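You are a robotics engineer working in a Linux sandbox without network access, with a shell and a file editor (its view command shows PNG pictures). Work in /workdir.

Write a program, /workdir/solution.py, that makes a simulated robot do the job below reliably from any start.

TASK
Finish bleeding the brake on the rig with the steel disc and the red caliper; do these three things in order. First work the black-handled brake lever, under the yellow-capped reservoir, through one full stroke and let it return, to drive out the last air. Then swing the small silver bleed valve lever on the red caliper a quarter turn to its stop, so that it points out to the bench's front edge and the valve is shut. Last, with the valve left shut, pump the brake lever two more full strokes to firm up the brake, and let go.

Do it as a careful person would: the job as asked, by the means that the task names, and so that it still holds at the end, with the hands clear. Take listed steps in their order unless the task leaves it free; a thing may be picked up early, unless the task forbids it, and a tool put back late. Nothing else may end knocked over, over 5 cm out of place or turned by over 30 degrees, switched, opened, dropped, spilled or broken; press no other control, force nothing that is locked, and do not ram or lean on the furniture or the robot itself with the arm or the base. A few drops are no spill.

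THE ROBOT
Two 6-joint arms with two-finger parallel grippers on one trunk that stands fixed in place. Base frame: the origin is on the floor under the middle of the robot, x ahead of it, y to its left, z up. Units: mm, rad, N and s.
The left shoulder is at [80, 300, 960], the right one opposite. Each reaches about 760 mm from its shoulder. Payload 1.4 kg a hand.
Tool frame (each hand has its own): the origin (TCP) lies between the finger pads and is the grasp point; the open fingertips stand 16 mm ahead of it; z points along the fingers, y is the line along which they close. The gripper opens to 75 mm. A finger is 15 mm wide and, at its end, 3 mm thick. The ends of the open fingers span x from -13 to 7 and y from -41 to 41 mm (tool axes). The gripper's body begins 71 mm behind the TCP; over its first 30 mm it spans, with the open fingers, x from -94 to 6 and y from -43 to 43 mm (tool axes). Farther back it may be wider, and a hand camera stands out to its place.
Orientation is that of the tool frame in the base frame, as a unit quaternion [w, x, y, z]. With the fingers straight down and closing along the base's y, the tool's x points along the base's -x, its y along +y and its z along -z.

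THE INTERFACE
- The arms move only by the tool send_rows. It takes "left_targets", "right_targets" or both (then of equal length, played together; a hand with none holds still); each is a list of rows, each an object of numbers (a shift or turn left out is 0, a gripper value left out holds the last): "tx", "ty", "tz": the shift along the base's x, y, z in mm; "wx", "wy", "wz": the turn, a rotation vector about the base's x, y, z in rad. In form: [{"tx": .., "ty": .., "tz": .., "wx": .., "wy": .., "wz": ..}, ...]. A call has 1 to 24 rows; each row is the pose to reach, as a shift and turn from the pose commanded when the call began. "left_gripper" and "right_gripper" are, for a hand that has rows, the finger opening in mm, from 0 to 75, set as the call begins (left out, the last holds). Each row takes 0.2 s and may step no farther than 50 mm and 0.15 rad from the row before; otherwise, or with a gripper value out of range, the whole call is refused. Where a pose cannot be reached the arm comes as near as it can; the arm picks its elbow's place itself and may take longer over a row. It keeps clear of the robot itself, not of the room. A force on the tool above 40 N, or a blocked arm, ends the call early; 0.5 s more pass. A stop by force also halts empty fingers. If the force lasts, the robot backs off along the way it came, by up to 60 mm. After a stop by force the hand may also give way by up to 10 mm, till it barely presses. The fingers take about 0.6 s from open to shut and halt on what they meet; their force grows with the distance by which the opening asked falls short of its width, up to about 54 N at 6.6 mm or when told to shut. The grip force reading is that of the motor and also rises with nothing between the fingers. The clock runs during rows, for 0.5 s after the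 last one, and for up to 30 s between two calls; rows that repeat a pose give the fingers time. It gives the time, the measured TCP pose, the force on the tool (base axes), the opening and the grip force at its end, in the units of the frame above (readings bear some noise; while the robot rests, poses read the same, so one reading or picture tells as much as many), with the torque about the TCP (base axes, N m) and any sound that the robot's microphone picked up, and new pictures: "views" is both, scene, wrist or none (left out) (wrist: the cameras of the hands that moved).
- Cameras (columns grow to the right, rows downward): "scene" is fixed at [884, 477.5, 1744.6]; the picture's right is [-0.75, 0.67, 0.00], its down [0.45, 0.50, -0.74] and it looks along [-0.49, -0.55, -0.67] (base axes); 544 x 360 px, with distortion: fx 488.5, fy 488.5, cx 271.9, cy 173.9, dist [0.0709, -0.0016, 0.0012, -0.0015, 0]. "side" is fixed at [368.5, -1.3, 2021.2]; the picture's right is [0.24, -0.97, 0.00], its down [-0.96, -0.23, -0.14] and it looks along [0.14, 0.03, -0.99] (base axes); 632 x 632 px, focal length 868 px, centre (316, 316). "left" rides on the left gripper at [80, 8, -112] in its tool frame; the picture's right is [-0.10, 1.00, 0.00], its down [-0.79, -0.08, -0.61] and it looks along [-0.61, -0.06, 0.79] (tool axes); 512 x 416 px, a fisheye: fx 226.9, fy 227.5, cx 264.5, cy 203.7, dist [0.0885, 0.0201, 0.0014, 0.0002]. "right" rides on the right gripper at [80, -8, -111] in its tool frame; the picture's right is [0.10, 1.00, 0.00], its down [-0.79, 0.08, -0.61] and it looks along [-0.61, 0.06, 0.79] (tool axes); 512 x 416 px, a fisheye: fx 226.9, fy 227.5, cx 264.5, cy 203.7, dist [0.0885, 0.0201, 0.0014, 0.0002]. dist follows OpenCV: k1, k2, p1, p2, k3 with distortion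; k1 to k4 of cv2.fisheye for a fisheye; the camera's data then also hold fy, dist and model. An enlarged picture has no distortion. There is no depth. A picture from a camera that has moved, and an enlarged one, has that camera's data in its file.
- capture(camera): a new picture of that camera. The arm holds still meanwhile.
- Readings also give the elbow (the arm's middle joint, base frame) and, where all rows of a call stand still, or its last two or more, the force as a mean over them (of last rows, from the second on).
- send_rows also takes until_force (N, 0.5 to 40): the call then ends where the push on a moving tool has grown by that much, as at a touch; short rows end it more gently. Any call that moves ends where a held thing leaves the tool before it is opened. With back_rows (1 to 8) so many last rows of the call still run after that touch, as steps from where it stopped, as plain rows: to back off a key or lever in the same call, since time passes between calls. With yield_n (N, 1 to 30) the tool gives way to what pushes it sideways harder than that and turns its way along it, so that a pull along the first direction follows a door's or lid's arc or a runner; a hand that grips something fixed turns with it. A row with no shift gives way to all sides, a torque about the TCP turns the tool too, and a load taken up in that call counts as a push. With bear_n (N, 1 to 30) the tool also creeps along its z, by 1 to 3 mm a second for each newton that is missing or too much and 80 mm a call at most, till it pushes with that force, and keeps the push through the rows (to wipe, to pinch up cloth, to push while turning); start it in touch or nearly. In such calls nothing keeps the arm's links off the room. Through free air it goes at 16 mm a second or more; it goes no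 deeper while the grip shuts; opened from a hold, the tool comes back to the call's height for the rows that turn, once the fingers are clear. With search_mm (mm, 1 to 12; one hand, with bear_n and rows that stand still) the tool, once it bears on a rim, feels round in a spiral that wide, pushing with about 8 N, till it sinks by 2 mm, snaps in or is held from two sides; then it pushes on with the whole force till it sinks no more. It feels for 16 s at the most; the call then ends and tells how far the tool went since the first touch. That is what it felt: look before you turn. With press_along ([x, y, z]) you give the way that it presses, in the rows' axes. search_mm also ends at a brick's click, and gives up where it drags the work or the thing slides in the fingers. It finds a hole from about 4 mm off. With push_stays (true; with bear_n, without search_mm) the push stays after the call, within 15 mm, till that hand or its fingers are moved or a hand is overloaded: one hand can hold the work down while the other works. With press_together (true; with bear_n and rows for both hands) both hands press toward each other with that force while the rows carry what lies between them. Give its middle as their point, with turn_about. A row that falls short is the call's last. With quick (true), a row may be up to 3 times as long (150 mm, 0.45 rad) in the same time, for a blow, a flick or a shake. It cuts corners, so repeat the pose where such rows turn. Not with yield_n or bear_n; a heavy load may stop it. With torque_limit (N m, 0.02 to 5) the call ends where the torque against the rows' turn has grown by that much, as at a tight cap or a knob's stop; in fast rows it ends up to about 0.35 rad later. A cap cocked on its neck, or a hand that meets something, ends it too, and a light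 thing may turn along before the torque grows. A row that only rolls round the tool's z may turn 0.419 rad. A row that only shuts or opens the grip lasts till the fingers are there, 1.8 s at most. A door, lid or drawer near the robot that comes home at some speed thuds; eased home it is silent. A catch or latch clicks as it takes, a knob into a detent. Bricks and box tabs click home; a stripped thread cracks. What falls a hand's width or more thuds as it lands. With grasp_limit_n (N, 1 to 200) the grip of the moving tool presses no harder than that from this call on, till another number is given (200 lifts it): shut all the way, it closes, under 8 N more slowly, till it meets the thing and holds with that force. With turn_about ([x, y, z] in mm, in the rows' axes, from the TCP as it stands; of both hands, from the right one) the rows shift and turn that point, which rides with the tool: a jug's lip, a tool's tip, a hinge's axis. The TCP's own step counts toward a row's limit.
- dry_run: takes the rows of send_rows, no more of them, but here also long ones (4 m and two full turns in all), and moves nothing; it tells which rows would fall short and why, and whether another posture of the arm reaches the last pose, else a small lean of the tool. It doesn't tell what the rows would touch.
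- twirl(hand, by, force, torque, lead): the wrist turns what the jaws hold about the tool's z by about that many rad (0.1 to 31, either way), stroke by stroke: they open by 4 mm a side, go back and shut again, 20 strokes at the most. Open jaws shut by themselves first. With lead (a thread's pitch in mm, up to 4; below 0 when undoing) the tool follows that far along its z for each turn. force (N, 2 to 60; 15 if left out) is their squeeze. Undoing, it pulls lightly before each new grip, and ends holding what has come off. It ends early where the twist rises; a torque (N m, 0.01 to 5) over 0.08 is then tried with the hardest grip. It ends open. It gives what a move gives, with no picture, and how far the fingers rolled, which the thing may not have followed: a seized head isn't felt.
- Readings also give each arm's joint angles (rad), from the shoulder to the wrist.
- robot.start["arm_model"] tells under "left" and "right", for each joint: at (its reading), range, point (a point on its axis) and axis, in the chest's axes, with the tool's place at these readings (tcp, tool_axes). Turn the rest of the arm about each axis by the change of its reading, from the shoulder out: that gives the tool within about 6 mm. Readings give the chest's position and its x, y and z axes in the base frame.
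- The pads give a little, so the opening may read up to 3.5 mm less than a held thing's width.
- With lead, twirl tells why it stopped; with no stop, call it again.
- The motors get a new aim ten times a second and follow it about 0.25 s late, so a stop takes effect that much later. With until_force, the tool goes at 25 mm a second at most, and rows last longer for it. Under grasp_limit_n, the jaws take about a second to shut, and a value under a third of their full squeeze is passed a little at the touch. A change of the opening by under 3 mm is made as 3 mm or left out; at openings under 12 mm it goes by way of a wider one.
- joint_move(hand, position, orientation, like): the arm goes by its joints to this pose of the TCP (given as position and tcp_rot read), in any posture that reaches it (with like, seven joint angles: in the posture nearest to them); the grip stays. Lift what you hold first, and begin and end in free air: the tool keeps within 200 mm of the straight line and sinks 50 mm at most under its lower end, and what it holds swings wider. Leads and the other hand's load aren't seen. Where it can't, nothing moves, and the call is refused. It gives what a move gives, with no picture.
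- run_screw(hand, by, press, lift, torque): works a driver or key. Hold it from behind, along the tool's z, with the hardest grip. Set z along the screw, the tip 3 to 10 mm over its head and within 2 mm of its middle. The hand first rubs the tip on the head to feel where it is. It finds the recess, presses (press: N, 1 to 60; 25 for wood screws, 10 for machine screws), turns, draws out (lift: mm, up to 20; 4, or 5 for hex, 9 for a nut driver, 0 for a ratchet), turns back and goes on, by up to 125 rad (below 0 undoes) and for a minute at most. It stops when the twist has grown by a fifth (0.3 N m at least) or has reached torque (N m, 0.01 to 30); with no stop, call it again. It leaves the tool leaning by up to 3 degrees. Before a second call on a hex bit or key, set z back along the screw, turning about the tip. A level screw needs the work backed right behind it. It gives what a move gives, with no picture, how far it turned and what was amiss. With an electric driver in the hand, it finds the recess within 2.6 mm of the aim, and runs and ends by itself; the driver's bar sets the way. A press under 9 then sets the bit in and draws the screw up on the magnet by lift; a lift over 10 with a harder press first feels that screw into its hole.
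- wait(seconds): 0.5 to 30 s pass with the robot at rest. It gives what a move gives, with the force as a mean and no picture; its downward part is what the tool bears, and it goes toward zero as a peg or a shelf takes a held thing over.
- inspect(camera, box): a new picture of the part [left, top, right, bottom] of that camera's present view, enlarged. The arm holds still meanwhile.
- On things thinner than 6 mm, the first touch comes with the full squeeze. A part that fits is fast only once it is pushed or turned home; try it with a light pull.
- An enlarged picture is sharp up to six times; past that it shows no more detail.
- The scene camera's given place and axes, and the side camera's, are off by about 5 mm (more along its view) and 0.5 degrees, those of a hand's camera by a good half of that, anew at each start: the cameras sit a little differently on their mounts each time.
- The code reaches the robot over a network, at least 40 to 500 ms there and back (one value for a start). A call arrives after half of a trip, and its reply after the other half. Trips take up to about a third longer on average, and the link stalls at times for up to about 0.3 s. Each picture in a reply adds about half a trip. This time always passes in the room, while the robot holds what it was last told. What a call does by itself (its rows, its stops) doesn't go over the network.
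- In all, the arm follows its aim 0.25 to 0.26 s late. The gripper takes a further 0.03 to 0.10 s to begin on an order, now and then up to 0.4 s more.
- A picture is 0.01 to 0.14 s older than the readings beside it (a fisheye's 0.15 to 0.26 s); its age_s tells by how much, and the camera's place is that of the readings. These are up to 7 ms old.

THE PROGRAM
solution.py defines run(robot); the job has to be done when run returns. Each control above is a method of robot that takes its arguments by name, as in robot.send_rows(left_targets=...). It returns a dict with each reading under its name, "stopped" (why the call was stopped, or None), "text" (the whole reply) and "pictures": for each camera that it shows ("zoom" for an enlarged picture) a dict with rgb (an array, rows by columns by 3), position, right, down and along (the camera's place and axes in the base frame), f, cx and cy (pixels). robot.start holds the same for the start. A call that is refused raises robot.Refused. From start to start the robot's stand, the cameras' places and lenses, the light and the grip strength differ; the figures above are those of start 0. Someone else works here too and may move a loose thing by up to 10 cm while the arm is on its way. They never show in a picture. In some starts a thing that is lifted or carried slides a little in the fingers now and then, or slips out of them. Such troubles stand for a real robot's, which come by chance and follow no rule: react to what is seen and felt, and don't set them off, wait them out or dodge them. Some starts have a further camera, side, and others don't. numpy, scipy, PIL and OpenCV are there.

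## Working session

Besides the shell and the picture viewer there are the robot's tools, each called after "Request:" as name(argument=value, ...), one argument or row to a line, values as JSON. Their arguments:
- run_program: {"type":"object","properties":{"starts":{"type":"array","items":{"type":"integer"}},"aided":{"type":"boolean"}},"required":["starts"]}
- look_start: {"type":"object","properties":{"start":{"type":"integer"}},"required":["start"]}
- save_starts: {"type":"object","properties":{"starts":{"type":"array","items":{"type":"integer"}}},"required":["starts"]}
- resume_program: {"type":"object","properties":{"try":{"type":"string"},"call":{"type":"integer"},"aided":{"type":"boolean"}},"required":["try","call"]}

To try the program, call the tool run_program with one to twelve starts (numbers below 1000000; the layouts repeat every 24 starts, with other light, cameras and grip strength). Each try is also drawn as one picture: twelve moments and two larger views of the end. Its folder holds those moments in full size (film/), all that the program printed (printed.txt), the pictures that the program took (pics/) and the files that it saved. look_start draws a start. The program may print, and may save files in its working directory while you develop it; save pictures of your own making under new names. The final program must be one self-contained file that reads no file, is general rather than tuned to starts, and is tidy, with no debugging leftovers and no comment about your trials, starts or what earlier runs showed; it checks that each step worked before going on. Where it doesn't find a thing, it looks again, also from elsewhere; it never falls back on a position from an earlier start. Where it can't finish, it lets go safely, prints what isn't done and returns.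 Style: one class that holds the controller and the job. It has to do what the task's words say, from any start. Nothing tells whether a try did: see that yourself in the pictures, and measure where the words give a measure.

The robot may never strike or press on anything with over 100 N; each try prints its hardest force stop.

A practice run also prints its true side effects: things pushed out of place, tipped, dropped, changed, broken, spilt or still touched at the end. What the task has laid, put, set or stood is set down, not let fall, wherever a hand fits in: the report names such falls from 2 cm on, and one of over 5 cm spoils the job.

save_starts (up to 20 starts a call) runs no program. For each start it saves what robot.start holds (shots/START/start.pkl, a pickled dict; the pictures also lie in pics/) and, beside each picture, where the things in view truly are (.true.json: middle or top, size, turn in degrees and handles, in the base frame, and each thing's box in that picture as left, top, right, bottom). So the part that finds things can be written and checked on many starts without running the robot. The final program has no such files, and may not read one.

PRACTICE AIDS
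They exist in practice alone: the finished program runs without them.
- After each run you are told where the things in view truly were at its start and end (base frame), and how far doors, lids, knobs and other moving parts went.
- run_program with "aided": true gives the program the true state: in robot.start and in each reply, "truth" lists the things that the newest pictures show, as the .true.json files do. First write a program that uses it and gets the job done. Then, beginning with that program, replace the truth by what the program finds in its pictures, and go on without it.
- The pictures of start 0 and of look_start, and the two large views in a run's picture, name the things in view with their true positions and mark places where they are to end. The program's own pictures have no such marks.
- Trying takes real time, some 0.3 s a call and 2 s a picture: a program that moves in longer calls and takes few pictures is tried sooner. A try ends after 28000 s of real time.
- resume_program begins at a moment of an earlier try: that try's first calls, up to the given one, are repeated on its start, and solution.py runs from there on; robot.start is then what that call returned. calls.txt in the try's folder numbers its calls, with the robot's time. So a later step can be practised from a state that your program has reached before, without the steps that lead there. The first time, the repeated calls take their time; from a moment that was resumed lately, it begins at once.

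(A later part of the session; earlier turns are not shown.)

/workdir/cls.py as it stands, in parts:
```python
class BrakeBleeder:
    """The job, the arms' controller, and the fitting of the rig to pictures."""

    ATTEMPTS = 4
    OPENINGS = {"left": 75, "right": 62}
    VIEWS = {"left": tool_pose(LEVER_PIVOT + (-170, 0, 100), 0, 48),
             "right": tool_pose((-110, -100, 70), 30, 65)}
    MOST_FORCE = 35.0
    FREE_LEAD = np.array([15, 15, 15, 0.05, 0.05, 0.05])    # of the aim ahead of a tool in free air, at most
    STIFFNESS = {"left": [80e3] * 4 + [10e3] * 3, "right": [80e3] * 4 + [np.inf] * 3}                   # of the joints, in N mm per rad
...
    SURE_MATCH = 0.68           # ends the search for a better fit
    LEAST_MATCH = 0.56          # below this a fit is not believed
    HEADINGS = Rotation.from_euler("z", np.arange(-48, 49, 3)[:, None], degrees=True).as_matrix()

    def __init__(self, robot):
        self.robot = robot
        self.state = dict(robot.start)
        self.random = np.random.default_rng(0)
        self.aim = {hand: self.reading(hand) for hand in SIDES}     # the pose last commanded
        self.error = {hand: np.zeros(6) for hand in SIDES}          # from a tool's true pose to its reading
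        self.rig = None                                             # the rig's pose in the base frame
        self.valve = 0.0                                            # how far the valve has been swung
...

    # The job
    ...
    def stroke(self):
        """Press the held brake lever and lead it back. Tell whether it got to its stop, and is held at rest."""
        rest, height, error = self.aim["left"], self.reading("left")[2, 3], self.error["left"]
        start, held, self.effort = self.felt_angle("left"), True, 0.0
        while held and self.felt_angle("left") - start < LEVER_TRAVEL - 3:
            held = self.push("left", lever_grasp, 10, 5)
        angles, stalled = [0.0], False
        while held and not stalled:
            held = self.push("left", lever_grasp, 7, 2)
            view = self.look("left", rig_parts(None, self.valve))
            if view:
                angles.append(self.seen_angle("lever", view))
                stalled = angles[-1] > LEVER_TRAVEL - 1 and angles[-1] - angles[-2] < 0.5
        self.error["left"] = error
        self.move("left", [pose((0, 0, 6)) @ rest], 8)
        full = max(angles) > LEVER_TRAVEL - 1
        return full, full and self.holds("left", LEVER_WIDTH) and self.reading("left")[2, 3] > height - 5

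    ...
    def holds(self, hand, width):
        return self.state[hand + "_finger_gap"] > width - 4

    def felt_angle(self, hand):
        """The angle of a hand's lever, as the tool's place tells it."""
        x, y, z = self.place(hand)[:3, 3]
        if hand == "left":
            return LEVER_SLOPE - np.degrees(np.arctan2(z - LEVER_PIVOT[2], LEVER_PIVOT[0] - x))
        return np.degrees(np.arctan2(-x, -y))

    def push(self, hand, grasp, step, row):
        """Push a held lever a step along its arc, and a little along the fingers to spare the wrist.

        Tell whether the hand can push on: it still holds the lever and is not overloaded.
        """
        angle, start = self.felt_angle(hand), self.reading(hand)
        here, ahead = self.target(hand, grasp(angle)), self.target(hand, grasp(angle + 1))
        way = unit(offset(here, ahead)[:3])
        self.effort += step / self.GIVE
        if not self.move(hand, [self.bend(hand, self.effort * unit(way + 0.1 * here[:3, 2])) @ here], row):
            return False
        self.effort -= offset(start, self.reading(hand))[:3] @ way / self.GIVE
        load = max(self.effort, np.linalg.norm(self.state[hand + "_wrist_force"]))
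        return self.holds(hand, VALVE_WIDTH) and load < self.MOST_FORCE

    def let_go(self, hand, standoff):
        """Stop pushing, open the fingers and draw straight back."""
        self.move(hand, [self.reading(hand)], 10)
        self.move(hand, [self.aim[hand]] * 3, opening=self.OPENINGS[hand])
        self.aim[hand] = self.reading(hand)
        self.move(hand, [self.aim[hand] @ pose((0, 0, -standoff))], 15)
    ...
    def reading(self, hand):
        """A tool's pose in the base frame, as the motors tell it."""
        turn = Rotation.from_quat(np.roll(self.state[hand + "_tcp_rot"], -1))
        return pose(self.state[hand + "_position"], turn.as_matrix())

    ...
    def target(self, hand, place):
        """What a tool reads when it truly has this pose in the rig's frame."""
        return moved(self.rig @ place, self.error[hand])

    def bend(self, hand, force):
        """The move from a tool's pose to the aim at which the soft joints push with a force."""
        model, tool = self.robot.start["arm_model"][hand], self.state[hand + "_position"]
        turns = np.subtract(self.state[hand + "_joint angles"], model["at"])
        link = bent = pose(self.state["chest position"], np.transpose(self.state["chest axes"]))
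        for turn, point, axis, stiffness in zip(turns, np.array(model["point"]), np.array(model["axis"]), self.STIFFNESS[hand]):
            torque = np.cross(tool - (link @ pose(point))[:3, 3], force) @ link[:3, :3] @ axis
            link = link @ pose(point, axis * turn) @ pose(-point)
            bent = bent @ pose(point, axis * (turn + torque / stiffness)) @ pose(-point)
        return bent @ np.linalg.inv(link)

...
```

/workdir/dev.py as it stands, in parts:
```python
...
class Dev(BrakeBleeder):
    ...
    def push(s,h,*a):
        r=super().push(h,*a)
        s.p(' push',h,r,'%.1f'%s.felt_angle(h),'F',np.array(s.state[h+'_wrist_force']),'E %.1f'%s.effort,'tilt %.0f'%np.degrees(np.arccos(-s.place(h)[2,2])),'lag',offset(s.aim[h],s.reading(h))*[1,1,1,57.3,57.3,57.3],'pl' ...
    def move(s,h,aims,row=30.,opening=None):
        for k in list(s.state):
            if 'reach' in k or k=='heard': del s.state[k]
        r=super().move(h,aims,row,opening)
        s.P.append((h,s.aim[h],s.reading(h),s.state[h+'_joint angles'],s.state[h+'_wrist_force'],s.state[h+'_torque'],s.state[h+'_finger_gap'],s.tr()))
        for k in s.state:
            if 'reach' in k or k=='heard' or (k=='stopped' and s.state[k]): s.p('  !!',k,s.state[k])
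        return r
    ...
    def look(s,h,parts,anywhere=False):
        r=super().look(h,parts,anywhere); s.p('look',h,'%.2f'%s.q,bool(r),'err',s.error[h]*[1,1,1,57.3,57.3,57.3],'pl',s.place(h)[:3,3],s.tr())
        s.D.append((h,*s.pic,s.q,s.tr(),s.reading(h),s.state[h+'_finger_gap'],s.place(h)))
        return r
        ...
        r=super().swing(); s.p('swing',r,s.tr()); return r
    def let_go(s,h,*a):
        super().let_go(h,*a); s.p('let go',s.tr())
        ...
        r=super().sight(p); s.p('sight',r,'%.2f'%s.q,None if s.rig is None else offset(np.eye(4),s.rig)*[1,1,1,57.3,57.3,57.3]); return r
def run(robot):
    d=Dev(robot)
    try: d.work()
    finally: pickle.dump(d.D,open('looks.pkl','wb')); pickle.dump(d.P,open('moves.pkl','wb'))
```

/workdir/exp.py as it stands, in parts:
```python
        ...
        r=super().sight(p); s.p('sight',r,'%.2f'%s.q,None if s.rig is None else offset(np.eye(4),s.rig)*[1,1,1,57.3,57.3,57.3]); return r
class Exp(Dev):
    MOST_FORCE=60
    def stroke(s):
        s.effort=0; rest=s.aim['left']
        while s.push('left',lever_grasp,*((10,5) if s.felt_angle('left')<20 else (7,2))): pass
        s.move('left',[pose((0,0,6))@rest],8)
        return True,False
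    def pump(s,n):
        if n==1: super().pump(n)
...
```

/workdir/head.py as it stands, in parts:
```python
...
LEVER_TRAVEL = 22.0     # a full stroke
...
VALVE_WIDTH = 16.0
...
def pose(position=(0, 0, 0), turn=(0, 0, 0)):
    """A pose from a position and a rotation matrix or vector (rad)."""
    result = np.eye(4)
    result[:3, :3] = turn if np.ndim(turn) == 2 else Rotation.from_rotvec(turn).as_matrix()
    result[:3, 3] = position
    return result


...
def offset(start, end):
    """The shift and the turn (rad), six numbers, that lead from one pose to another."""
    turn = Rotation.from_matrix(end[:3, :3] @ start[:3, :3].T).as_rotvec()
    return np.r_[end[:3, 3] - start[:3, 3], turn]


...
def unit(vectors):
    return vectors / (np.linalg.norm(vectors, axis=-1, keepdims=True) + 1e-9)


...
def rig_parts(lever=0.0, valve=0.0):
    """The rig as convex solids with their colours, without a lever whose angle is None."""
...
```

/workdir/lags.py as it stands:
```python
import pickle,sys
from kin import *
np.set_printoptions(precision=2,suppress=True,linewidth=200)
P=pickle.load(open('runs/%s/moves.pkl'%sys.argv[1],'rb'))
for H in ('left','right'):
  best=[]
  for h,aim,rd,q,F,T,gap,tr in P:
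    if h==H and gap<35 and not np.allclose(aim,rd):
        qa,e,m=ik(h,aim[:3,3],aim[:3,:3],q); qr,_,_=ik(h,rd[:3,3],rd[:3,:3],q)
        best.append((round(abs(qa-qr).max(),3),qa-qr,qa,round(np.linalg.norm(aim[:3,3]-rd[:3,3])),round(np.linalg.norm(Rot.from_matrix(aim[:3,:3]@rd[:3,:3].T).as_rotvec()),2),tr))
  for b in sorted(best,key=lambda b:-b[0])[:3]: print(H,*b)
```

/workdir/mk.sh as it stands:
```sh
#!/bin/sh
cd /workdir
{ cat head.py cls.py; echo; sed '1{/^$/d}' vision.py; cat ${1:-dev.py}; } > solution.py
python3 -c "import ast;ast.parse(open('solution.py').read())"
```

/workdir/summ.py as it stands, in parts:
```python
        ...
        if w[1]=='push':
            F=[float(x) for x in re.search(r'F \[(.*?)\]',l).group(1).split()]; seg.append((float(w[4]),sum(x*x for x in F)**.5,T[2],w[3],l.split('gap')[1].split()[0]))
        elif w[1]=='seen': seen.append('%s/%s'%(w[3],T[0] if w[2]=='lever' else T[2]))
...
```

```bash
cd /workdir && for s in 1 3; do cut -c1-200 runs/014_start$s/log.txt | grep -v -e settle -e look | sed 's/ G .*//; s/push //; s/ True//' | awk 'NR<3||/!!/||/right/||NR>10'; python3 lags.py 014_start$s; done
```

```text
t0 sight 0.89 [ 646.8 -171.  1090.6    0.     0.    -0.2]
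t23 take left 22.1 58.1 [-171.8  233.4   -5.6] L -0.0 V 90.0
t34  left 9.8 F [ 1.5 -0.9 13.9] E 14.6 tilt 44 lag [ 45.7 -18.7  71.4  -7.5 -17.8   1. ] pl [-178.1  233.9  -29. ] gap 22.1 L 8.4 V 90.0
t35  left 11.5 F [ 0.  -0.7 15.7] E 15.8 tilt 44 lag [ 49.  -20.8  76.1  -7.9 -18.9   1.1] pl [-178.6  234.   -33.4] gap 22.1 L 10.2 V 90.0
t36  left 13.4 F [ 0.1 -1.3 16.5] E 17.0 tilt 44 lag [ 51.  -22.1  79.7  -8.3 -19.7   1. ] pl [-179.   234.3  -38.3] gap 22.1 L 12.0 V 90.0
t37  left 14.7 F [-2.5 -0.2 16.9] E 18.5 tilt 44 lag [ 52.4 -23.8  85.1  -8.6 -20.3   0.9] pl [-179.2  234.2  -41.5] gap 22.1 L 13.3 V 90.0
t38  left 16.5 F [-4.9  1.5 16.5] E 19.6 tilt 44 lag [ 55.4 -26.3  88.5  -8.9 -21.3   0.7] pl [-179.5  234.1  -46.3] gap 22.1 L 15.2 V 90.0
t39  left 18.8 F [-3.  -0.5 21.6] E 20.5 tilt 43 lag [ 55.4 -27.3  90.4  -9.  -21.3   0.6] pl [-180.3  234.7  -52.4] gap 22.1 L 16.7 V 90.0
t40  left 21.0 F [-4.3 -1.  21. ] E 21.5 tilt 43 lag [ 54.  -28.1  92.6  -8.6 -21.    0.4] pl [-179.8  234.5  -58. ] gap 22.1 L 18.4 V 90.0
t41  left 23.1 F [-6.9  0.2 19.2] E 21.8 tilt 43 lag [ 51.5 -28.7  92.3  -8.4 -20.4   0.1] pl [-178.6  233.9  -63.6] gap 22.1 L 19.8 V 90.0
t42  left 23.8 F [-6.6 -1.2 21.4] E 23.0 tilt 43 lag [ 48.5 -29.3  96.5  -8.2 -20.    0. ] pl [-178.8  234.   -65.3] gap 22.1 L 20.0 V 90.0
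t44   !! heard thud
t44  left 25.0 F [-6.4  0.5 21.9] E 23.8 tilt 43 lag [ 49.9 -30.3  98.4  -8.6 -20.8  -0.2] pl [-178.6  234.4  -68.6] gap 22.1 L 21.3 V 90.0
t45  left 25.7 F [-8.5 -0.1 23.7] E 24.9 tilt 43 lag [ 50.  -31.8 102.2  -8.7 -20.9  -0.3] pl [-178.4  234.3  -70.4] gap 22.1 L 22.0 V 90.0
t46  left 25.8 F [-11.3   2.2  23.4] E 26.4 tilt 43 lag [ 50.3 -32.9 106.7  -9.  -21.5  -0.4] pl [-178.5  234.3  -70.7] gap 22.1 L 22.0 V 90.0
t47  left 25.9 F [-7.1 -1.9 27.1] E 28.0 tilt 43 lag [ 54.5 -35.5 112.1  -9.7 -22.8  -0.6] pl [-178.5  234.4  -70.8] gap 22.1 L 22.0 V 90.0
t49  left 26.1 F [-8.6 -2.2 29.7] E 29.4 tilt 43 lag [ 58.1 -37.5 116.4 -10.2 -24.   -0.6] pl [-178.5  234.6  -71.5] gap 22.1 L 22.0 V 90.0
t50  left 26.2 F [-7.4 -3.1 30.7] E 30.9 tilt 43 lag [ 61.3 -39.8 121.2 -10.6 -25.   -0.6] pl [-178.6  234.6  -71.7] gap 22.1 L 22.0 V 90.0
t51   !! stopped stopped in row 3 (left hand): the arm was blocked (hand on something outside); the commanded pose is now the measured one
t51  left False 11.0 F [-7.5  4.1  6.3] E 32.4 tilt 48 lag [0. 0. 0. 0. 0. 0.] pl [-175.   232.5  -32.2] gap 22.1 L 9.5 V 90.0
t57 let go L -0.0 V 90.0
t59 seen lever 0.3 L -0.0 V 90.0
t67 seen valve 1.4 L -0.0 V 90.0
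t82 take right 15.6 58.1 [-24.6 -62.6  -4.2] L -0.0 V 69.8
t84  right 26.8 F [10.4 -5.1  2.9] E 0.8 tilt 85 lag [-4.5 -2.4 -1.7  1.8  1.4  2.1] pl [-30.6 -60.6  -3. ] gap 15.7 L -0.0 V 65.1
t85  right 28.6 F [ 8.1 -3.4  1.9] E 2.6 tilt 85 lag [ 0.1 -6.6 -1.4  1.3  0.9  0.5] pl [-32.5 -59.6  -2.6] gap 15.7 L -0.0 V 63.5
t86  right 29.6 F [ 6.2 -4.   0.8] E 4.5 tilt 85 lag [  2.5 -11.3  -2.    0.8   0.4  -0.3] pl [-33.2 -58.4  -2.6] gap 15.6 L -0.0 V 62.9
t87  right 30.6 F [ 6.4 -6.   1.2] E 6.5 tilt 85 lag [  4.3 -16.3  -2.8   0.9   0.4  -1.2] pl [-34.  -57.4  -2.7] gap 15.6 L -0.0 V 62.4
t88  right 31.8 F [ 8.5 -8.2  2.6] E 8.4 tilt 85 lag [  5.9 -21.4  -3.1   0.8   0.4  -1.8] pl [-35.  -56.4  -2.4] gap 15.6 L -0.0 V 61.7
t89  right 34.0 F [ 5.7 -9.2  2.1] E 10.1 tilt 84 lag [  6.9 -26.   -3.2   0.6   0.4  -2.6] pl [-36.8 -54.6  -1.9] gap 15.6 L -0.0 V 60.1
t90  right 36.7 F [  9.9 -11.5   2.3] E 11.6 tilt 84 lag [  8.4 -30.8  -3.1   0.6   0.5  -3.5] pl [-39.1 -52.4  -1.5] gap 15.6 L -0.0 V 57.6
t91  right 39.9 F [  4.1 -11.1   1.9] E 13.0 tilt 84 lag [ 10.2 -35.8  -2.9   0.4   0.6  -4.4] pl [-41.8 -50.   -1.3] gap 15.6 L -0.0 V 54.5
t92  right 43.5 F [  1.  -13.9   1.6] E 14.3 tilt 84 lag [ 12.2 -40.8  -1.9   0.2   0.6  -5.2] pl [-44.6 -47.   -0.6] gap 15.6 L -0.0 V 51.0
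t93  right 48.2 F [  5.4 -15.1   2.6] E 15.4 tilt 84 lag [ 13.6 -45.4  -0.7   0.1   0.6  -6.4] pl [-48.3 -43.3   0.3] gap 15.6 L -0.0 V 46.9
t94  right 53.5 F [ -1.6 -14.8   1.8] E 16.3 tilt 84 lag [ 15.6 -49.6   0.2  -0.3   0.2  -7.4] pl [-51.9 -38.5   0.6] gap 15.5 L -0.0 V 41.7
t95  right 59.8 F [ -1.8 -14.8   3.2] E 16.9 tilt 84 lag [ 17.1 -53.1   1.6  -0.5   0.1  -8.8] pl [-56.  -32.6   1.2] gap 15.5 L -0.0 V 35.3
t96  right 67.4 F [  3.2 -14.9   3.6] E 17.2 tilt 84 lag [ 18.  -55.3   3.7  -0.7  -0.6 -10.2] pl [-60.3 -25.1   2.3] gap 15.5 L -0.0 V 27.9
t97  right 75.1 F [  1.6 -10.9   2.9] E 17.5 tilt 85 lag [ 18.9 -56.8   5.2  -1.   -1.3 -11.1] pl [-63.7 -16.9   2.8] gap 15.5 L -0.0 V 19.6
t98  right 83.0 F [  4.2 -10.7   2.1] E 17.7 tilt 85 lag [ 19.4 -57.4   6.5  -1.2  -1.7 -11.3] pl [-65.7  -8.1   3.1] gap 15.4 L -0.0 V 11.6
t100  right 89.6 F [  5.5 -10.5  -0.6] E 17.5 tilt 86 lag [ 18.3 -56.3   7.2  -1.6  -2.5 -10.2] pl [-66.9  -0.5   2.9] gap 15.4 L -0.0 V 4.7
t101  right 94.4 F [  6.9 -14.1  -1. ] E 17.8 tilt 86 lag [ 17.3 -56.2   7.6  -1.8  -2.5  -8.9] pl [-67.    5.2   2.5] gap 15.7 L -0.0 V -0.0
t102  right 94.9 F [  3.5 -15.5  -1.4] E 19.2 tilt 86 lag [ 16.4 -60.7   7.8  -1.9  -2.4  -9.2] pl [-67.    5.8   2. ] gap 15.8 L -0.0 V -0.0
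t103  right 95.4 F [  3.2 -18.3  -2.1] E 20.7 tilt 86 lag [ 17.7 -65.    8.1  -1.9  -2.4 -10. ] pl [-67.    6.4   2. ] gap 15.8 L -0.0 V -0.0
t103 swing L -0.0 V -0.0
t108 let go L -0.0 V 0.0
t111 seen valve 90.5 L -0.0 V 0.0
left 0.2 [-0.01  0.11  0.    0.09  0.2  -0.07  0.01] [0.57 0.51 0.   1.31 1.11 1.87 0.51] 108 0.4 L 15.2 V 90.0 G -0.0
left 0.199 [-0.01  0.1   0.    0.07  0.2  -0.07  0.01] [0.57 0.49 0.   1.27 1.13 1.88 0.5 ] 97 0.37 L 12.0 V 90.0 G -0.0
left 0.194 [-0.01  0.11  0.    0.08  0.19 -0.07  0.01] [0.57 0.5  0.   1.29 1.12 1.88 0.51] 103 0.39 L 13.3 V 90.0 G -0.0
right 0.144 [ 0.02  0.01  0.   -0.01 -0.03  0.14 -0.02] [-0.15  0.69  0.    1.09  0.06  0.37 -0.28] 25 0.14 L -0.0 V 69.8 G -0.0
right 0.127 [ 0.07 -0.    0.    0.01  0.02 -0.13  0.02] [ 0.32  0.12  0.    1.95 -0.42  1.48 -0.01] 61 0.2 L -0.0 V 11.6 G -0.0
right 0.122 [ 0.07  0.01  0.    0.    0.01 -0.12  0.01] [ 0.24  0.13  0.    1.93 -0.41  1.27 -0.04] 60 0.2 L -0.0 V 19.6 G -0.0
t0 sight 0.87 [ 647.4  -62.6 1086.7    0.     0.    -0. ]
t24 take left 22.0 58.0 [-172.2  231.9   -4.4] L -0.0 V 90.0
t36  left 10.0 F [-0.6 -1.8 11.9] E 14.3 tilt 44 lag [ 54.5 -19.5  74.1  -6.5 -19.7   0.6] pl [-178.9  231.4  -29.3] gap 22.0 L 8.0 V 90.0
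t37  left 12.1 F [ 1.1 -1.4 15.6] E 15.3 tilt 43 lag [ 57.5 -21.1  77.3  -6.9 -20.8   0.6] pl [-179.6  231.2  -34.7] gap 22.0 L 10.0 V 90.0
t38  left 13.7 F [-2.  -1.4 14.9] E 16.6 tilt 43 lag [ 59.5 -22.2  81.6  -7.1 -21.2   0.5] pl [-180.   231.3  -38.9] gap 22.0 L 11.5 V 90.0
t39  left 15.4 F [-1.9 -1.7 15.5] E 17.8 tilt 43 lag [ 62.5 -23.7  85.2  -7.5 -22.3   0.4] pl [-180.4  231.3  -43.3] gap 22.0 L 13.1 V 90.0
t40  left 17.6 F [-2.1 -1.1 18.1] E 18.7 tilt 43 lag [ 64.3 -24.9  87.4  -7.7 -22.9   0.4] pl [-181.5  231.7  -49.2] gap 22.0 L 14.5 V 90.0
t41  left 20.1 F [-1.2 -1.7 18.4] E 19.5 tilt 42 lag [ 64.  -25.7  88.2  -7.6 -22.9   0.2] pl [-181.4  231.5  -55.8] gap 22.0 L 16.6 V 90.0
t43  left 22.1 F [-2.8 -2.1 18.9] E 19.8 tilt 42 lag [ 61.  -25.6  88.1  -7.4 -22.1   0.1] pl [-180.7  231.5  -61.1] gap 22.0 L 17.5 V 90.0
t44  left 22.9 F [-5.2 -1.8 19. ] E 20.9 tilt 42 lag [ 59.1 -25.9  91.2  -7.3 -21.6  -0.1] pl [-180.3  231.5  -63.2] gap 22.0 L 18.2 V 90.0
t45  left 24.1 F [-5.7 -1.1 20. ] E 21.8 tilt 43 lag [ 61.  -26.8  93.2  -7.5 -22.7  -0.1] pl [-180.3  231.6  -66.3] gap 22.0 L 19.2 V 90.0
t46  left 25.4 F [-5.7 -1.2 21.1] E 22.5 tilt 43 lag [ 62.  -27.7  95.   -7.7 -23.2  -0.2] pl [-180.3  231.9  -70. ] gap 22.0 L 20.5 V 90.0
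t48   !! heard thud
t48  left 26.1 F [-7.8 -1.3 21.4] E 23.7 tilt 42 lag [ 61.9 -28.3  98.1  -7.8 -23.1  -0.3] pl [-179.8  231.8  -71.8] gap 22.0 L 21.2 V 90.0
t49  left 27.0 F [-7.8 -3.5 23.4] E 24.7 tilt 42 lag [ 64.2 -29.5 100.9  -8.1 -23.7  -0.3] pl [-179.8  232.   -74.1] gap 22.0 L 22.0 V 90.0
t50  left 27.1 F [-5.6 -3.6 27.3] E 26.2 tilt 42 lag [ 64.6 -30.3 104.9  -8.2 -24.2  -0.5] pl [-179.8  232.   -74.4] gap 22.0 L 22.0 V 90.0
t52  left 27.3 F [-7.5 -1.4 25.9] E 27.6 tilt 42 lag [ 69.3 -31.9 109.3  -8.6 -25.5  -0.5] pl [-179.6  232.1  -75. ] gap 22.0 L 22.0 V 90.0
t53  left 27.4 F [-7.4 -1.9 30. ] E 29.1 tilt 42 lag [ 73.1 -33.5 113.6  -9.  -26.7  -0.5] pl [-179.7  232.2  -75.3] gap 22.0 L 22.0 V 90.0
t55  left 27.6 F [-10.9  -0.3  27.6] E 30.6 tilt 42 lag [ 77.2 -35.4 117.4  -9.4 -27.8  -0.4] pl [-180.   232.   -75.9] gap 22.0 L 22.0 V 90.0
t56  left 27.7 F [-9.6 -1.2 30.4] E 32.1 tilt 42 lag [ 80.7 -36.9 121.4  -9.8 -28.9  -0.4] pl [-179.9  232.1  -76.1] gap 22.0 L 22.0 V 90.0
t58   !! stopped stopped in row 4 (left hand): the arm was blocked (hand on something outside); the commanded pose is now the measured one
t58  left False 14.1 F [-9.8  3.7 10.6] E 33.6 tilt 48 lag [0. 0. 0. 0. 0. 0.] pl [-177.1  231.1  -40.1] gap 22.2 L 13.0 V 90.0
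t64 let go L -0.0 V 90.0
t66 seen lever 0.3 L -0.0 V 90.0
t74 seen valve 0.5 L -0.0 V 90.0
t95 take right 23.5 53.8 [-14.2 -68.1  -2.3] L -0.0 V 80.4
t97  right 18.3 F [ 3.1 -4.4  0.1] E 0.4 tilt 86 lag [-6.3 -6.1 -1.7  1.  -1.4  3.8] pl [-22.3 -67.3  -3.2] gap 19.0 L -0.0 V 73.6
t98  right 21.3 F [ 8.  -3.9  0. ] E 1.8 tilt 85 lag [-1.7 -9.4 -1.7  0.8 -1.7  2.7] pl [-26.  -66.6  -3.2] gap 18.0 L -0.0 V 70.6
t99  right 22.8 F [15.1 -6.   2. ] E 3.6 tilt 85 lag [  2.  -14.   -1.6   0.6  -1.6   1.6] pl [-27.5 -65.6  -2.8] gap 17.8 L -0.0 V 69.4
t100  right 24.0 F [ 9.4 -6.2  2.4] E 5.5 tilt 85 lag [  4.6 -19.5  -2.4   0.5  -1.5   0.2] pl [-28.8 -64.8  -3.1] gap 17.5 L -0.0 V 68.3
t101  right 24.5 F [ 7.  -8.3 -0.2] E 7.6 tilt 85 lag [  8.1 -25.2  -2.8   0.3  -1.5  -0.4] pl [-29.2 -64.   -3. ] gap 17.5 L -0.0 V 68.0
t102  right 25.6 F [ 7.7 -9.8 -0.2] E 9.5 tilt 85 lag [ 10.5 -31.1  -3.2   0.3  -1.3  -1.5] pl [-30.3 -63.2  -2.9] gap 17.2 L -0.0 V 67.2
t103  right 26.8 F [ -2.  -11.1  -0.6] E 11.4 tilt 85 lag [ 13.7 -36.7  -4.    0.2  -1.1  -2.6] pl [-31.2 -61.9  -3.3] gap 17.0 L -0.0 V 66.3
t104  right 28.1 F [  8.5 -12.    0.4] E 13.3 tilt 85 lag [ 16.5 -42.9  -3.9   0.1  -1.2  -3.7] pl [-32.6 -61.1  -2.9] gap 17.0 L -0.0 V 65.5
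t105  right 29.9 F [  3.  -13.4   0.6] E 15.1 tilt 85 lag [ 19.5 -48.6  -4.4  -0.1  -1.1  -4.9] pl [-34.2 -59.6  -3. ] gap 16.8 L -0.0 V 64.6
t106  right 31.0 F [  2.3 -15.9  -1. ] E 17.0 tilt 84 lag [ 23.6 -55.4  -4.6  -0.3  -1.   -6.1] pl [-35.3 -58.9  -3.1] gap 16.5 L -0.0 V 63.8
t107  right 32.5 F [  5.5 -17.    0.8] E 18.8 tilt 84 lag [ 26.9 -61.4  -4.5  -0.5  -0.8  -6.9] pl [-36.6 -57.6  -2.8] gap 16.5 L -0.0 V 62.6
t108  right 35.1 F [  4.1 -18.6   1.8] E 20.3 tilt 84 lag [ 29.7 -67.   -4.8  -0.9  -0.8  -8.4] pl [-39.  -55.5  -3.1] gap 16.5 L -0.0 V 60.3
t110  right 38.8 F [  5.  -19.7   2.1] E 21.6 tilt 83 lag [ 32.9 -72.3  -4.   -1.4  -0.7  -9.7] pl [-42.2 -52.5  -2.9] gap 16.5 L -0.0 V 56.9
t111  right 43.5 F [  0.5 -21.1   2.1] E 22.6 tilt 83 lag [ 35.8 -77.7  -3.6  -1.9  -0.7 -11.3] pl [-46.5 -49.1  -3.3] gap 16.5 L -0.0 V 52.2
t112  right 48.9 F [  0.7 -20.5   1.6] E 23.4 tilt 82 lag [ 38.9 -82.2  -2.6  -2.7  -0.8 -12.5] pl [-51.  -44.5  -3.6] gap 16.5 L -0.0 V 46.8
t114  right 55.0 F [  0.1 -20.9   2.7] E 24.0 tilt 82 lag [ 41.9 -85.8  -1.6  -3.7  -1.5 -14.2] pl [-55.4 -38.8  -3.9] gap 16.2 L -0.0 V 39.9
t115  right 62.5 F [  1.9 -19.4   3.2] E 24.3 tilt 83 lag [ 43.3 -87.9  -0.7  -4.2  -1.9 -16.3] pl [-60.5 -31.6  -4.1] gap 16.2 L -0.0 V 32.0
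t116  right 69.9 F [  6.7 -14.8   3. ] E 24.5 tilt 83 lag [ 44.3 -88.9   0.3  -5.1  -2.6 -16.7] pl [-64.5 -23.7  -4. ] gap 16.0 L -0.0 V 24.0
t117  right 76.3 F [ 18.  -12.3   0.7] E 25.0 tilt 84 lag [ 44.3 -89.9   1.4  -5.5  -3.  -16. ] pl [-67.5 -16.5  -3.6] gap 16.0 L -0.0 V 17.1
t118  right 81.9 F [ 19.5 -12.6  -0.3] E 25.7 tilt 85 lag [ 44.4 -90.5   1.9  -5.6  -3.4 -15.2] pl [-69.   -9.9  -3.8] gap 16.0 L -0.0 V 11.2
t120  right 86.6 F [ 14.3 -15.2   0.5] E 26.7 tilt 86 lag [ 44.8 -91.4   2.6  -5.7  -3.2 -14.4] pl [-69.5  -4.2  -3.9] gap 15.8 L -0.0 V 6.1
t121  right 90.8 F [ 13.3 -16.6  -0.6] E 27.1 tilt 86 lag [ 43.9 -90.2   3.3  -5.7  -2.7 -13.5] pl [-69.6   0.9  -4.1] gap 15.8 L -0.0 V 1.8
t122  right 92.7 F [ 10.4 -20.7   0.1] E 28.1 tilt 85 lag [ 42.9 -91.1   4.5  -5.6  -2.2 -12.4] pl [-69.6   3.3  -3.9] gap 16.0 L -0.0 V -0.0
t123  right 93.0 F [ 10.4 -22.8  -0.4] E 29.6 tilt 85 lag [ 43.6 -94.7   5.3  -5.4  -2.2 -13.1] pl [-69.7   3.6  -3.9] gap 16.0 L -0.0 V -0.0
t124  right 93.2 F [ 11.6 -21.2   0. ] E 31.1 tilt 85 lag [ 45.8 -99.1   5.6  -5.4  -2.1 -13.9] pl [-70.1   3.9  -4. ] gap 16.2 L -0.0 V -0.0
t124 swing L -0.0 V -0.0
t130 let go L -0.0 V -0.0
t133 seen valve 90.5 L -0.0 V -0.0
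left 0.232 [-0.01  0.09  0.    0.09  0.23 -0.03 -0.  ] [0.38 0.19 0.   1.69 0.93 1.78 0.26] 111 0.42 L 14.5 V 90.0 G -0.0
left 0.23 [-0.01  0.09  0.    0.09  0.23 -0.03  0.  ] [0.38 0.19 0.   1.67 0.94 1.79 0.26] 108 0.41 L 13.1 V 90.0 G -0.0
left 0.229 [-0.02  0.17  0.    0.13  0.23 -0.03 -0.  ] [0.36 0.27 0.   1.83 0.83 1.78 0.26] 150 0.53 L 22.0 V 90.0 G -0.0
right 0.19 [ 0.11  0.01  0.   -0.01 -0.01 -0.19  0.08] [ 0.5   0.28  0.    1.74 -0.34  1.38 -0.02] 99 0.31 L -0.0 V 24.0 G -0.0
right 0.175 [ 0.12  0.02  0.   -0.01 -0.02 -0.18  0.06] [ 0.43  0.31  0.    1.71 -0.32  1.18 -0.05] 98 0.29 L -0.0 V 32.0 G -0.0
right 0.173 [ 0.12  0.    0.   -0.    0.01 -0.17  0.09] [ 0.57  0.28  0.    1.75 -0.34  1.58 -0.  ] 100 0.3 L -0.0 V 17.1 G -0.0
```

```bash
cd /workdir && python3 - <<'E'
c=open('cls.py').read()
a=c.index("    def push(self"); b=c.index("    def let_go")
c=c[:a]+'''    def push(self, hand, grasp, step, row):
        """Push a held lever a step along its arc.

        Tell whether the hand can push on: it still holds the lever and is not overloaded.
        """
        angle, start = self.felt_angle(hand), self.reading(hand)
        here, ahead = self.target(hand, grasp(angle)), self.target(hand, grasp(angle + step / 2))
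        way = unit(offset(here, ahead)[:3])
        self.effort += step / self.GIVE
        if hand == "left":
            aim = self.bend(hand, self.effort * unit(way + 0.15 * here[:3, 2])) @ here
        else:
            aim = pose(here[:3, 3] + way * self.effort * self.GIVE, ahead[:3, :3])
        if not self.move(hand, [aim], row):
            return False
        self.effort -= offset(start, self.reading(hand))[:3] @ way / self.GIVE
        load = max(self.effort, np.linalg.norm(self.state[hand + "_wrist_force"]))
        return self.holds(hand, VALVE_WIDTH) and load < self.MOST_FORCE

'''+c[b:]
open('cls.py','w').write(c)
d=open('dev.py').read()
d=d.replace("def run(robot):\n    d=Dev(robot)","""class Exp(Dev):
    def pump(s,n): pass
def run(robot):
    d=Exp(robot)""")
open('exp.py','w').write(d)
E
./mk.sh exp.py
```

```text
(no output)
```

Request:
run_program(
  starts=[1,3],
  aided=true,
)

```text
start 1: the program ran to its end; ended at 53 s after 36 calls; force stops 0; side effects: none; picture: runs/015_start1/film.png
truly, at the start (base frame, mm): brake lever middle [544.0, 65.0, 1066.0], turned to -0.0 degrees (shut 0.0, open 22.0); bleed valve lever middle [650.0, -208.0, 1090.0], turned to 90.0 degrees (shut 0.0, open 90.0); sleeved wire middle [480.0, 250.0, 863.0], turned 90.0 degrees; tarnished points cover middle [530.0, 330.0, 873.0], turned 90.0 degrees; locating dowel middle [570.0, -470.0, 894.0], slid to 0.0 (shut 0.0, open 10.0); crankcase cover middle [570.0, -470.0, 875.0], turned 90.0 degrees; brake fluid cup middle [650.0, 170.0, 895.0], turned 90.0 degrees; bolt middle [606.0, 511.0, 866.0], turned -147.0 degrees; cordless heat gun middle [689.0, 328.0, 890.0], turned 90.0 degrees; brake bleeding rig gauge needle middle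 [627.0, -73.0, 913.0], turned to -0.0 degrees (shut 0.0, open 270.0); drill drawer middle [600.0, 500.0, 724.0], slid to 0.0 (shut 0.0, open 340.0); rubber mallet middle [750.0, -460.0, 889.0], turned 90.0 degrees; polishing mop middle [650.0, 511.0, 1040.0], turned to 0.0 degrees (shut 0.0, open 360.0); heat gun switch middle [762.0, 290.0, 943.0], turned to -0.0 degrees (shut 0.0, open 56.0); polisher switch middle [567.0, 700.0, 898.0], turned to -0.0 degrees (shut 0.0, open 56.0); brake fluid reservoir middle [685.0, 15.0, 1085.0], slid to -0.0 (shut 0.0, open 0.0)
truly, at the end (base frame, mm): brake lever middle [544.0, 65.0, 1066.0], turned to -0.0 degrees (shut 0.0, open 22.0); bleed valve lever middle [612.0, -170.0, 1090.0], turned to 0.0 degrees (shut 0.0, open 90.0); sleeved wire middle [480.0, 250.0, 863.0], turned 90.0 degrees; tarnished points cover middle [530.0, 330.0, 873.0], turned 90.0 degrees; locating dowel middle [570.0, -470.0, 894.0], slid to 0.0 (shut 0.0, open 10.0); polishing mop middle [650.0, 511.0, 1040.0], turned to 0.0 degrees (shut 0.0, open 360.0); crankcase cover middle [570.0, -470.0, 875.0], turned 90.0 degrees; brake fluid reservoir cap middle [685.0, 15.0, 1120.0], turned 90.0 degrees; brake bleeding rig gauge needle middle [627.0, -73.0, 913.0], turned to -0.0 degrees (shut 0.0, open 270.0); brake fluid reservoir middle [685.0, 15.0, 1085.0], slid to -0.0 (shut 0.0, open 0.0); air box lid middle [632.0, -635.0, 1201.0], turned to -0.0 degrees (shut 0.0, open 100.0); brake fluid cup middle [650.0, 170.0, 895.0], turned 90.0 degrees
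truly, parts that move: brake lever turns from 0 (shut) to 22 (open) degrees: -0 at the start, -0 to -0 on the way, -0 at the end; bleed valve lever turns from 0 (shut) to 90 (open) degrees: 90 at the start, -0 to 90 on the way, 0 at the end; locating dowel slides from 0 (shut) to 10 (open) mm: 0 at the start, 0 to 0 on the way, 0 at the end; brake bleeding rig gauge needle turns from 0 (shut) to 270 (open) degrees: -0 at the start, -0 to -0 on the way, -0 at the end; drill drawer slides from 0 (shut) to 340 (open) mm: 0 at the start, 0 to 0 on the way, 0 at the end; polishing mop turns from 0 (shut) to 360 (open) degrees: 0 at the start, 0 to 0 on the way, 0 at the end; heat gun switch turns from 0 (shut) to 56 (open) degrees: -0 at the start, -0 to -0 on the way, -0 at the end; polisher switch turns from 0 (shut) to 56 (open) degrees: -0 at the start, -0 to -0 on the way, -0 at the end
The brake is bled and its valve is shut.

start 3: the program ran to its end; ended at 63 s after 41 calls; force stops 0; side effects: none; picture: runs/015_start3/film.png
truly, at the start (base frame, mm): brake lever middle [544.0, 165.0, 1066.0], turned to -0.0 degrees (shut 0.0, open 22.0); bleed valve lever middle [650.0, -108.0, 1090.0], turned to 90.0 degrees (shut 0.0, open 90.0); sleeved wire middle [480.0, 350.0, 863.0], turned 90.0 degrees; tarnished points cover middle [530.0, 430.0, 873.0], turned 90.0 degrees; crankcase cover middle [570.0, -370.0, 875.0], turned 90.0 degrees; brake fluid cup middle [650.0, 270.0, 895.0], turned 90.0 degrees; cordless heat gun middle [689.0, 428.0, 890.0], turned 90.0 degrees; rubber mallet middle [750.0, -360.0, 889.0], turned 90.0 degrees; brake bleeding rig gauge needle middle [627.0, 27.0, 913.0], turned to -0.0 degrees (shut 0.0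, open 270.0); heat gun switch middle [762.0, 390.0, 943.0], turned to -0.0 degrees (shut 0.0, open 56.0); bolt middle [606.0, 611.0, 866.0], turned -147.0 degrees; brake fluid reservoir middle [685.0, 115.0, 1085.0], slid to -0.0 (shut 0.0, open 0.0); drill drawer middle [600.0, 600.0, 724.0], slid to 0.0 (shut 0.0, open 340.0); brake fluid reservoir cap middle [685.0, 115.0, 1120.0], turned 90.0 degrees; polishing mop middle [650.0, 611.0, 1040.0], turned to 0.0 degrees (shut 0.0, open 360.0)
truly, at the end (base frame, mm): brake lever middle [544.0, 165.0, 1066.0], turned to -0.0 degrees (shut 0.0, open 22.0); bleed valve lever middle [612.0, -70.0, 1090.0], turned to 0.0 degrees (shut 0.0, open 90.0); sleeved wire middle [480.0, 350.0, 863.0], turned 90.0 degrees; brake fluid reservoir cap middle [685.0, 115.0, 1120.0], turned 90.0 degrees; air box lid middle [632.0, -535.0, 1201.0], turned to -0.0 degrees (shut 0.0, open 100.0); brake fluid reservoir middle [685.0, 115.0, 1085.0], slid to -0.0 (shut 0.0, open 0.0); locating dowel middle [570.0, -370.0, 894.0], slid to 0.0 (shut 0.0, open 10.0); tarnished points cover middle [530.0, 430.0, 873.0], turned 90.0 degrees; crankcase cover middle [570.0, -370.0, 875.0], turned 90.0 degrees; brake fluid cup middle [650.0, 270.0, 895.0], turned 90.0 degrees; engine throttle middle [611.0, -630.0, 1168.0], turned to -0.0 degrees (shut 0.0, open 56.0); brake bleeding rig gauge needle middle [627.0, 27.0, 913.0], turned to -0.0 degrees (shut 0.0, open 270.0)
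truly, parts that move: brake lever turns from 0 (shut) to 22 (open) degrees: -0 at the start, -0 to -0 on the way, -0 at the end; bleed valve lever turns from 0 (shut) to 90 (open) degrees: 90 at the start, -0 to 90 on the way, 0 at the end; brake bleeding rig gauge needle turns from 0 (shut) to 270 (open) degrees: -0 at the start, -0 to -0 on the way, -0 at the end; heat gun switch turns from 0 (shut) to 56 (open) degrees: -0 at the start, -0 to -0 on the way, -0 at the end; brake fluid reservoir slides from 0 (shut) to 0 (open) mm: -0 at the start, -0 to -0 on the way, -0 at the end; drill drawer slides from 0 (shut) to 340 (open) mm: 0 at the start, 0 to 0 on the way, 0 at the end; polishing mop turns from 0 (shut) to 360 (open) degrees: 0 at the start, 0 to 0 on the way, 0 at the end; air box lid turns from 0 (shut) to 100 (open) degrees: -0 at the start, -0 to -0 on the way, -0 at the end
The brake is bled and its valve is shut.
```

```bash
cd /workdir && for s in 1 3; do cut -c1-200 runs/015_start$s/log.txt | grep -v -e settle -e look | sed 's/ G .*//; s/push //; s/ True//; s/ L -0.0//'; done
```

```text
t0 sight 0.89 [ 646.8 -171.  1090.6    0.     0.    -0.2]
t12 seen valve 1.4 V 90.0
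t25 take right 15.8 57.9 [-24.  -63.9  -3.5] V 70.5
t28  right 28.0 F [10.2 -3.4  2. ] E 0.2 tilt 85 lag [ 0.4 -1.8  0.4  1.   0.3  1.3] pl [-32.7 -61.5  -2.1] gap 15.7 V 63.6
t28  right 32.6 F [11.5 -2.3  2.5] E 1.2 tilt 85 lag [ 3.9 -4.2  0.9  0.2 -0.9  0.1] pl [-37.5 -58.6  -1.6] gap 15.6 V 59.1
t29  right 37.8 F [ 9.5 -2.2  1.7] E 2.0 tilt 85 lag [ 6.9 -6.2  1.8  0.  -1.2 -0.3] pl [-42.4 -54.5  -0.7] gap 15.6 V 53.8
t30  right 43.7 F [11.8 -4.5  1.7] E 2.7 tilt 85 lag [ 8.5 -8.8  2.6  0.1 -1.5 -0.7] pl [-47.8 -50.    0.1] gap 15.6 V 48.1
t32  right 50.6 F [13.  -3.4  0.1] E 3.1 tilt 85 lag [  9.2 -10.5   4.   -0.2  -1.5  -1.6] pl [-53.1 -43.7   1.5] gap 15.5 V 41.3
t33  right 57.2 F [ 9.1 -3.8  1.1] E 3.5 tilt 86 lag [  9.1 -13.1   4.9  -0.2  -2.1  -1.8] pl [-57.7 -37.2   2.4] gap 15.5 V 34.3
t34  right 64.1 F [ 6.5 -4.8  0.6] E 3.9 tilt 86 lag [  9.  -15.3   5.5  -0.3  -1.9  -2. ] pl [-61.2 -29.8   3. ] gap 15.5 V 27.3
t35  right 71.2 F [ 3.1 -5.1  1.5] E 4.3 tilt 85 lag [  8.3 -17.4   5.9  -0.3  -1.7  -2.3] pl [-63.8 -21.7   3.4] gap 15.5 V 20.2
t36  right 79.0 F [ 1.  -6.3  0.5] E 4.5 tilt 85 lag [  6.6 -19.    5.5  -0.2  -1.4  -2.9] pl [-66.  -12.8   3. ] gap 15.5 V 12.4
t37  right 86.6 F [ 0.3 -6.7 -2.7] E 4.7 tilt 85 lag [  3.9 -20.9   5.5  -0.1  -1.3  -2.8] pl [-67.3  -4.    3. ] gap 15.5 V 4.7
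t39  right 91.3 F [ -3.7 -10.   -1.9] E 5.1 tilt 85 lag [  1.8 -22.7   4.5  -0.6  -0.7  -2.4] pl [-66.8   1.5   2. ] gap 15.7 V -0.0
t40  right 92.2 F [ -8.8 -12.9  -2.1] E 6.4 tilt 84 lag [  0.1 -28.7   3.7  -1.2  -0.5  -3.3] pl [-66.2   2.5   1.2] gap 15.8 V -0.0
t42  right 92.7 F [-11.9 -15.2  -2.2] E 7.8 tilt 84 lag [ -0.5 -35.1   3.3  -2.    0.3  -4.2] pl [-65.9   3.1   0.8] gap 16.2 V -0.0
t42 swing V -0.0
t46 let go V 0.0
t49 seen valve 89.5 V 0.0
t0 sight 0.87 [ 647.4  -62.6 1086.7    0.     0.    -0. ]
t12 seen valve 1.4 V 90.0
t28 take right 23.2 50.8 [-14.8 -67.3  -2.8] V 80.2
t31  right 23.1 F [ 9.6 -1.5  1.4] E -0.7 tilt 85 lag [-3.7 -2.  -1.4  0.6 -1.5  3.7] pl [-28.  -65.8  -3.9] gap 16.5 V 68.9
t32  right 25.4 F [16.7 -1.4  2.3] E 0.9 tilt 85 lag [ 2.2 -5.  -1.   0.5 -2.   1.9] pl [-30.6 -64.6  -3.5] gap 16.5 V 66.8
t33  right 27.7 F [13.2 -1.3  0.7] E 2.5 tilt 85 lag [ 8.4 -8.3 -1.3  0.1 -2.1  0.5] pl [-33.1 -63.2  -3.8] gap 16.2 V 64.5
t34  right 31.6 F [14.  -1.3  1.4] E 3.6 tilt 85 lag [ 12.3 -11.3  -1.4  -0.4  -2.7  -0.8] pl [-37.5 -60.9  -3.9] gap 16.2 V 60.6
t35  right 36.6 F [14.7 -3.4 -0.3] E 4.4 tilt 85 lag [ 14.8 -14.   -1.3  -0.7  -2.8  -1.7] pl [-42.5 -57.2  -3.8] gap 16.0 V 55.5
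t36  right 41.9 F [15.  -2.   0.5] E 5.2 tilt 85 lag [ 16.3 -17.4  -1.7  -1.2  -2.7  -2. ] pl [-47.5 -53.   -4.2] gap 16.0 V 50.0
t37  right 47.2 F [12.5 -3.2  0.2] E 6.0 tilt 85 lag [ 17.3 -20.9  -1.8  -1.3  -2.6  -2.5] pl [-51.9 -48.1  -4.3] gap 16.0 V 44.2
t39  right 52.5 F [ 7.9 -5.6 -0.1] E 6.7 tilt 85 lag [ 18.  -24.6  -2.1  -1.6  -2.3  -3. ] pl [-55.7 -42.7  -4.6] gap 16.0 V 38.4
t40  right 58.2 F [ 8.1 -6.1 -0.6] E 7.4 tilt 84 lag [ 17.6 -28.6  -2.1  -1.7  -1.4  -3.3] pl [-59.4 -36.9  -4.6] gap 16.0 V 32.6
t41  right 64.5 F [ 3.5 -9.  -0.2] E 7.9 tilt 84 lag [ 16.3 -31.9  -2.1  -1.9  -0.9  -4.2] pl [-62.7 -29.9  -4.6] gap 16.0 V 26.0
t42  right 70.9 F [ 0.8 -9.9  0.4] E 8.4 tilt 84 lag [ 13.7 -35.4  -2.4  -1.9  -0.6  -4.7] pl [-65.5 -22.6  -4.9] gap 16.0 V 19.2
t44  right 77.8 F [ -6.7 -14.6  -0.3] E 8.8 tilt 84 lag [ 10.8 -38.2  -2.7  -2.   -0.2  -5.2] pl [-67.1 -14.5  -5.2] gap 16.0 V 12.1
t45  right 84.7 F [-10.5 -14.4  -0.2] E 9.2 tilt 83 lag [  7.5 -40.8  -2.9  -2.6   0.6  -5.8] pl [-67.4  -6.2  -5.4] gap 16.0 V 4.6
t47  right 89.0 F [-12.1 -17.    0.3] E 9.6 tilt 82 lag [  4.1 -43.2  -3.   -4.1   1.6  -5.9] pl [-66.6  -1.1  -5.5] gap 16.2 V -0.0
t48  right 89.3 F [-13.8 -18.8   0.5] E 11.1 tilt 81 lag [  1.1 -50.1  -3.7  -5.9   2.7  -5.5] pl [-66.2  -0.8  -6.2] gap 17.0 V -0.0
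t50  right 89.6 F [-16.7 -21.4   0.6] E 12.6 tilt 81 lag [  1.2 -56.7  -4.2  -7.3   3.2  -6.9] pl [-65.8  -0.4  -6.7] gap 17.8 V -0.0
t50 swing V -0.0
t55 let go V 0.0
t58 seen valve 89.5 V 0.0
```

```bash
cd /workdir && python3 - <<'E'
c=open('cls.py').read()
a=c.index("    def push(self"); b=c.index("    def let_go")
c=c[:a]+'''    def push(self, hand, grasp, step, row):
        """Push a held lever a step along its arc. Tell whether the hand holds it still and can push on.

        The valve is led round by the fingers. The brake lever is hard enough to bend the whole arm, so
        the aim allows for that, and a part of the push goes along the fingers to spare the wrist.
        """
        angle, start = self.felt_angle(hand), self.reading(hand)
        here, ahead = self.target(hand, grasp(angle)), self.target(hand, grasp(angle + step / 2))
        way = unit(offset(here, ahead)[:3])
        self.lead += step
        if grasp is valve_grasp:
            aim = pose(here[:3, 3] + self.lead * way, ahead[:3, :3])
        else:
            aim = self.bend(hand, self.lead / self.GIVE * unit(way + 0.15 * here[:3, 2])) @ here
        if not self.move(hand, [aim], row):
            return False
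        self.lead -= offset(start, self.reading(hand))[:3] @ way
        return (self.holds(hand, VALVE_WIDTH) and self.lead < self.MOST_LEAD
                and np.linalg.norm(self.state[hand + "_wrist_force"]) < self.MOST_FORCE)

'''+c[b:]
a=c.index("    MOST_FORCE ="); b=c.index("    SURE_MATCH")
c=c[:a]+'''    MOST_FORCE = 35.0
    MOST_LEAD = 133.0           # of the aim ahead of a pushing tool
    FREE_LEAD = np.array([15, 15, 15, 0.05, 0.05, 0.05])    # and ahead of a tool in free air
    STIFFNESS = [80e3] * 4 + [10e3] * 3                     # of the joints, in N mm per rad
    GIVE = 4.5                  # of a pushing tool, roughly, in mm per N
'''+c[b:]
c=c.replace('''        self.effort = 0.0                                           # the force asked of the pushing arm
''','''        self.lead = 0.0                                             # of the aim ahead of the pushing tool
''')
c=c.replace("self.effort","self.lead").replace("self.STIFFNESS[hand]","self.STIFFNESS")
c=c.replace("angles, stalled = [0.0], False","angles, stalled = [0.0, 0.0], False")
c=c.replace("angles[-1] - angles[-2] < 0.5","angles[-1] - angles[-3] < 0.6")
c=c.replace('''            view = self.look("left", rig_parts(None, self.valve))
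            if view:''','''            view = self.look("left", rig_parts(None, self.valve))
            if view:''')
c=c.replace("full = angles[-1] > LEVER_TRAVEL - 1","full = max(angles) > LEVER_TRAVEL - 1.5").replace("full = max(angles) > LEVER_TRAVEL - 1\n","full = max(angles) > LEVER_TRAVEL - 1.5\n")
open('cls.py','w').write(c)
d=open('dev.py').read()
d=d.replace("'E %.1f'%s.effort","'E %.0f'%s.lead")
open('dev.py','w').write(d)
m=open('summ.py').read()
m=m.replace("l.split('gap')[1].split()[0]))","l.split('gap')[1].split()[0],float(l.split(' E ')[1].split()[0])))").replace("'felt',","'lead %.0f'%max(s[5] for s in seg),'felt',")
open('summ.py','w').write(m)
E
grep -n "self.lead\|full" cls.py; ./mk.sh
```

```text
25:        self.lead = 0.0                                             # of the aim ahead of the pushing tool
57:        """Work the brake lever through so many full strokes, and see it back at rest."""
63:                    full, held = self.stroke()
64:                    strokes -= full
76:        start, held, self.lead = self.felt_angle("left"), True, 0.0
88:        full = max(angles) > LEVER_TRAVEL - 1.5
89:        return full, full and self.holds("left", LEVER_WIDTH) and self.reading("left")[2, 3] > height - 5
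106:        angles, self.lead = [self.felt_angle("right")] * 2, 0.0
149:        self.lead += step
151:            aim = pose(here[:3, 3] + self.lead * way, ahead[:3, :3])
153:            aim = self.bend(hand, self.lead / self.GIVE * unit(way + 0.15 * here[:3, 2])) @ here
156:        self.lead -= offset(start, self.reading(hand))[:3] @ way
157:        return (self.holds(hand, VALVE_WIDTH) and self.lead < self.MOST_LEAD
```

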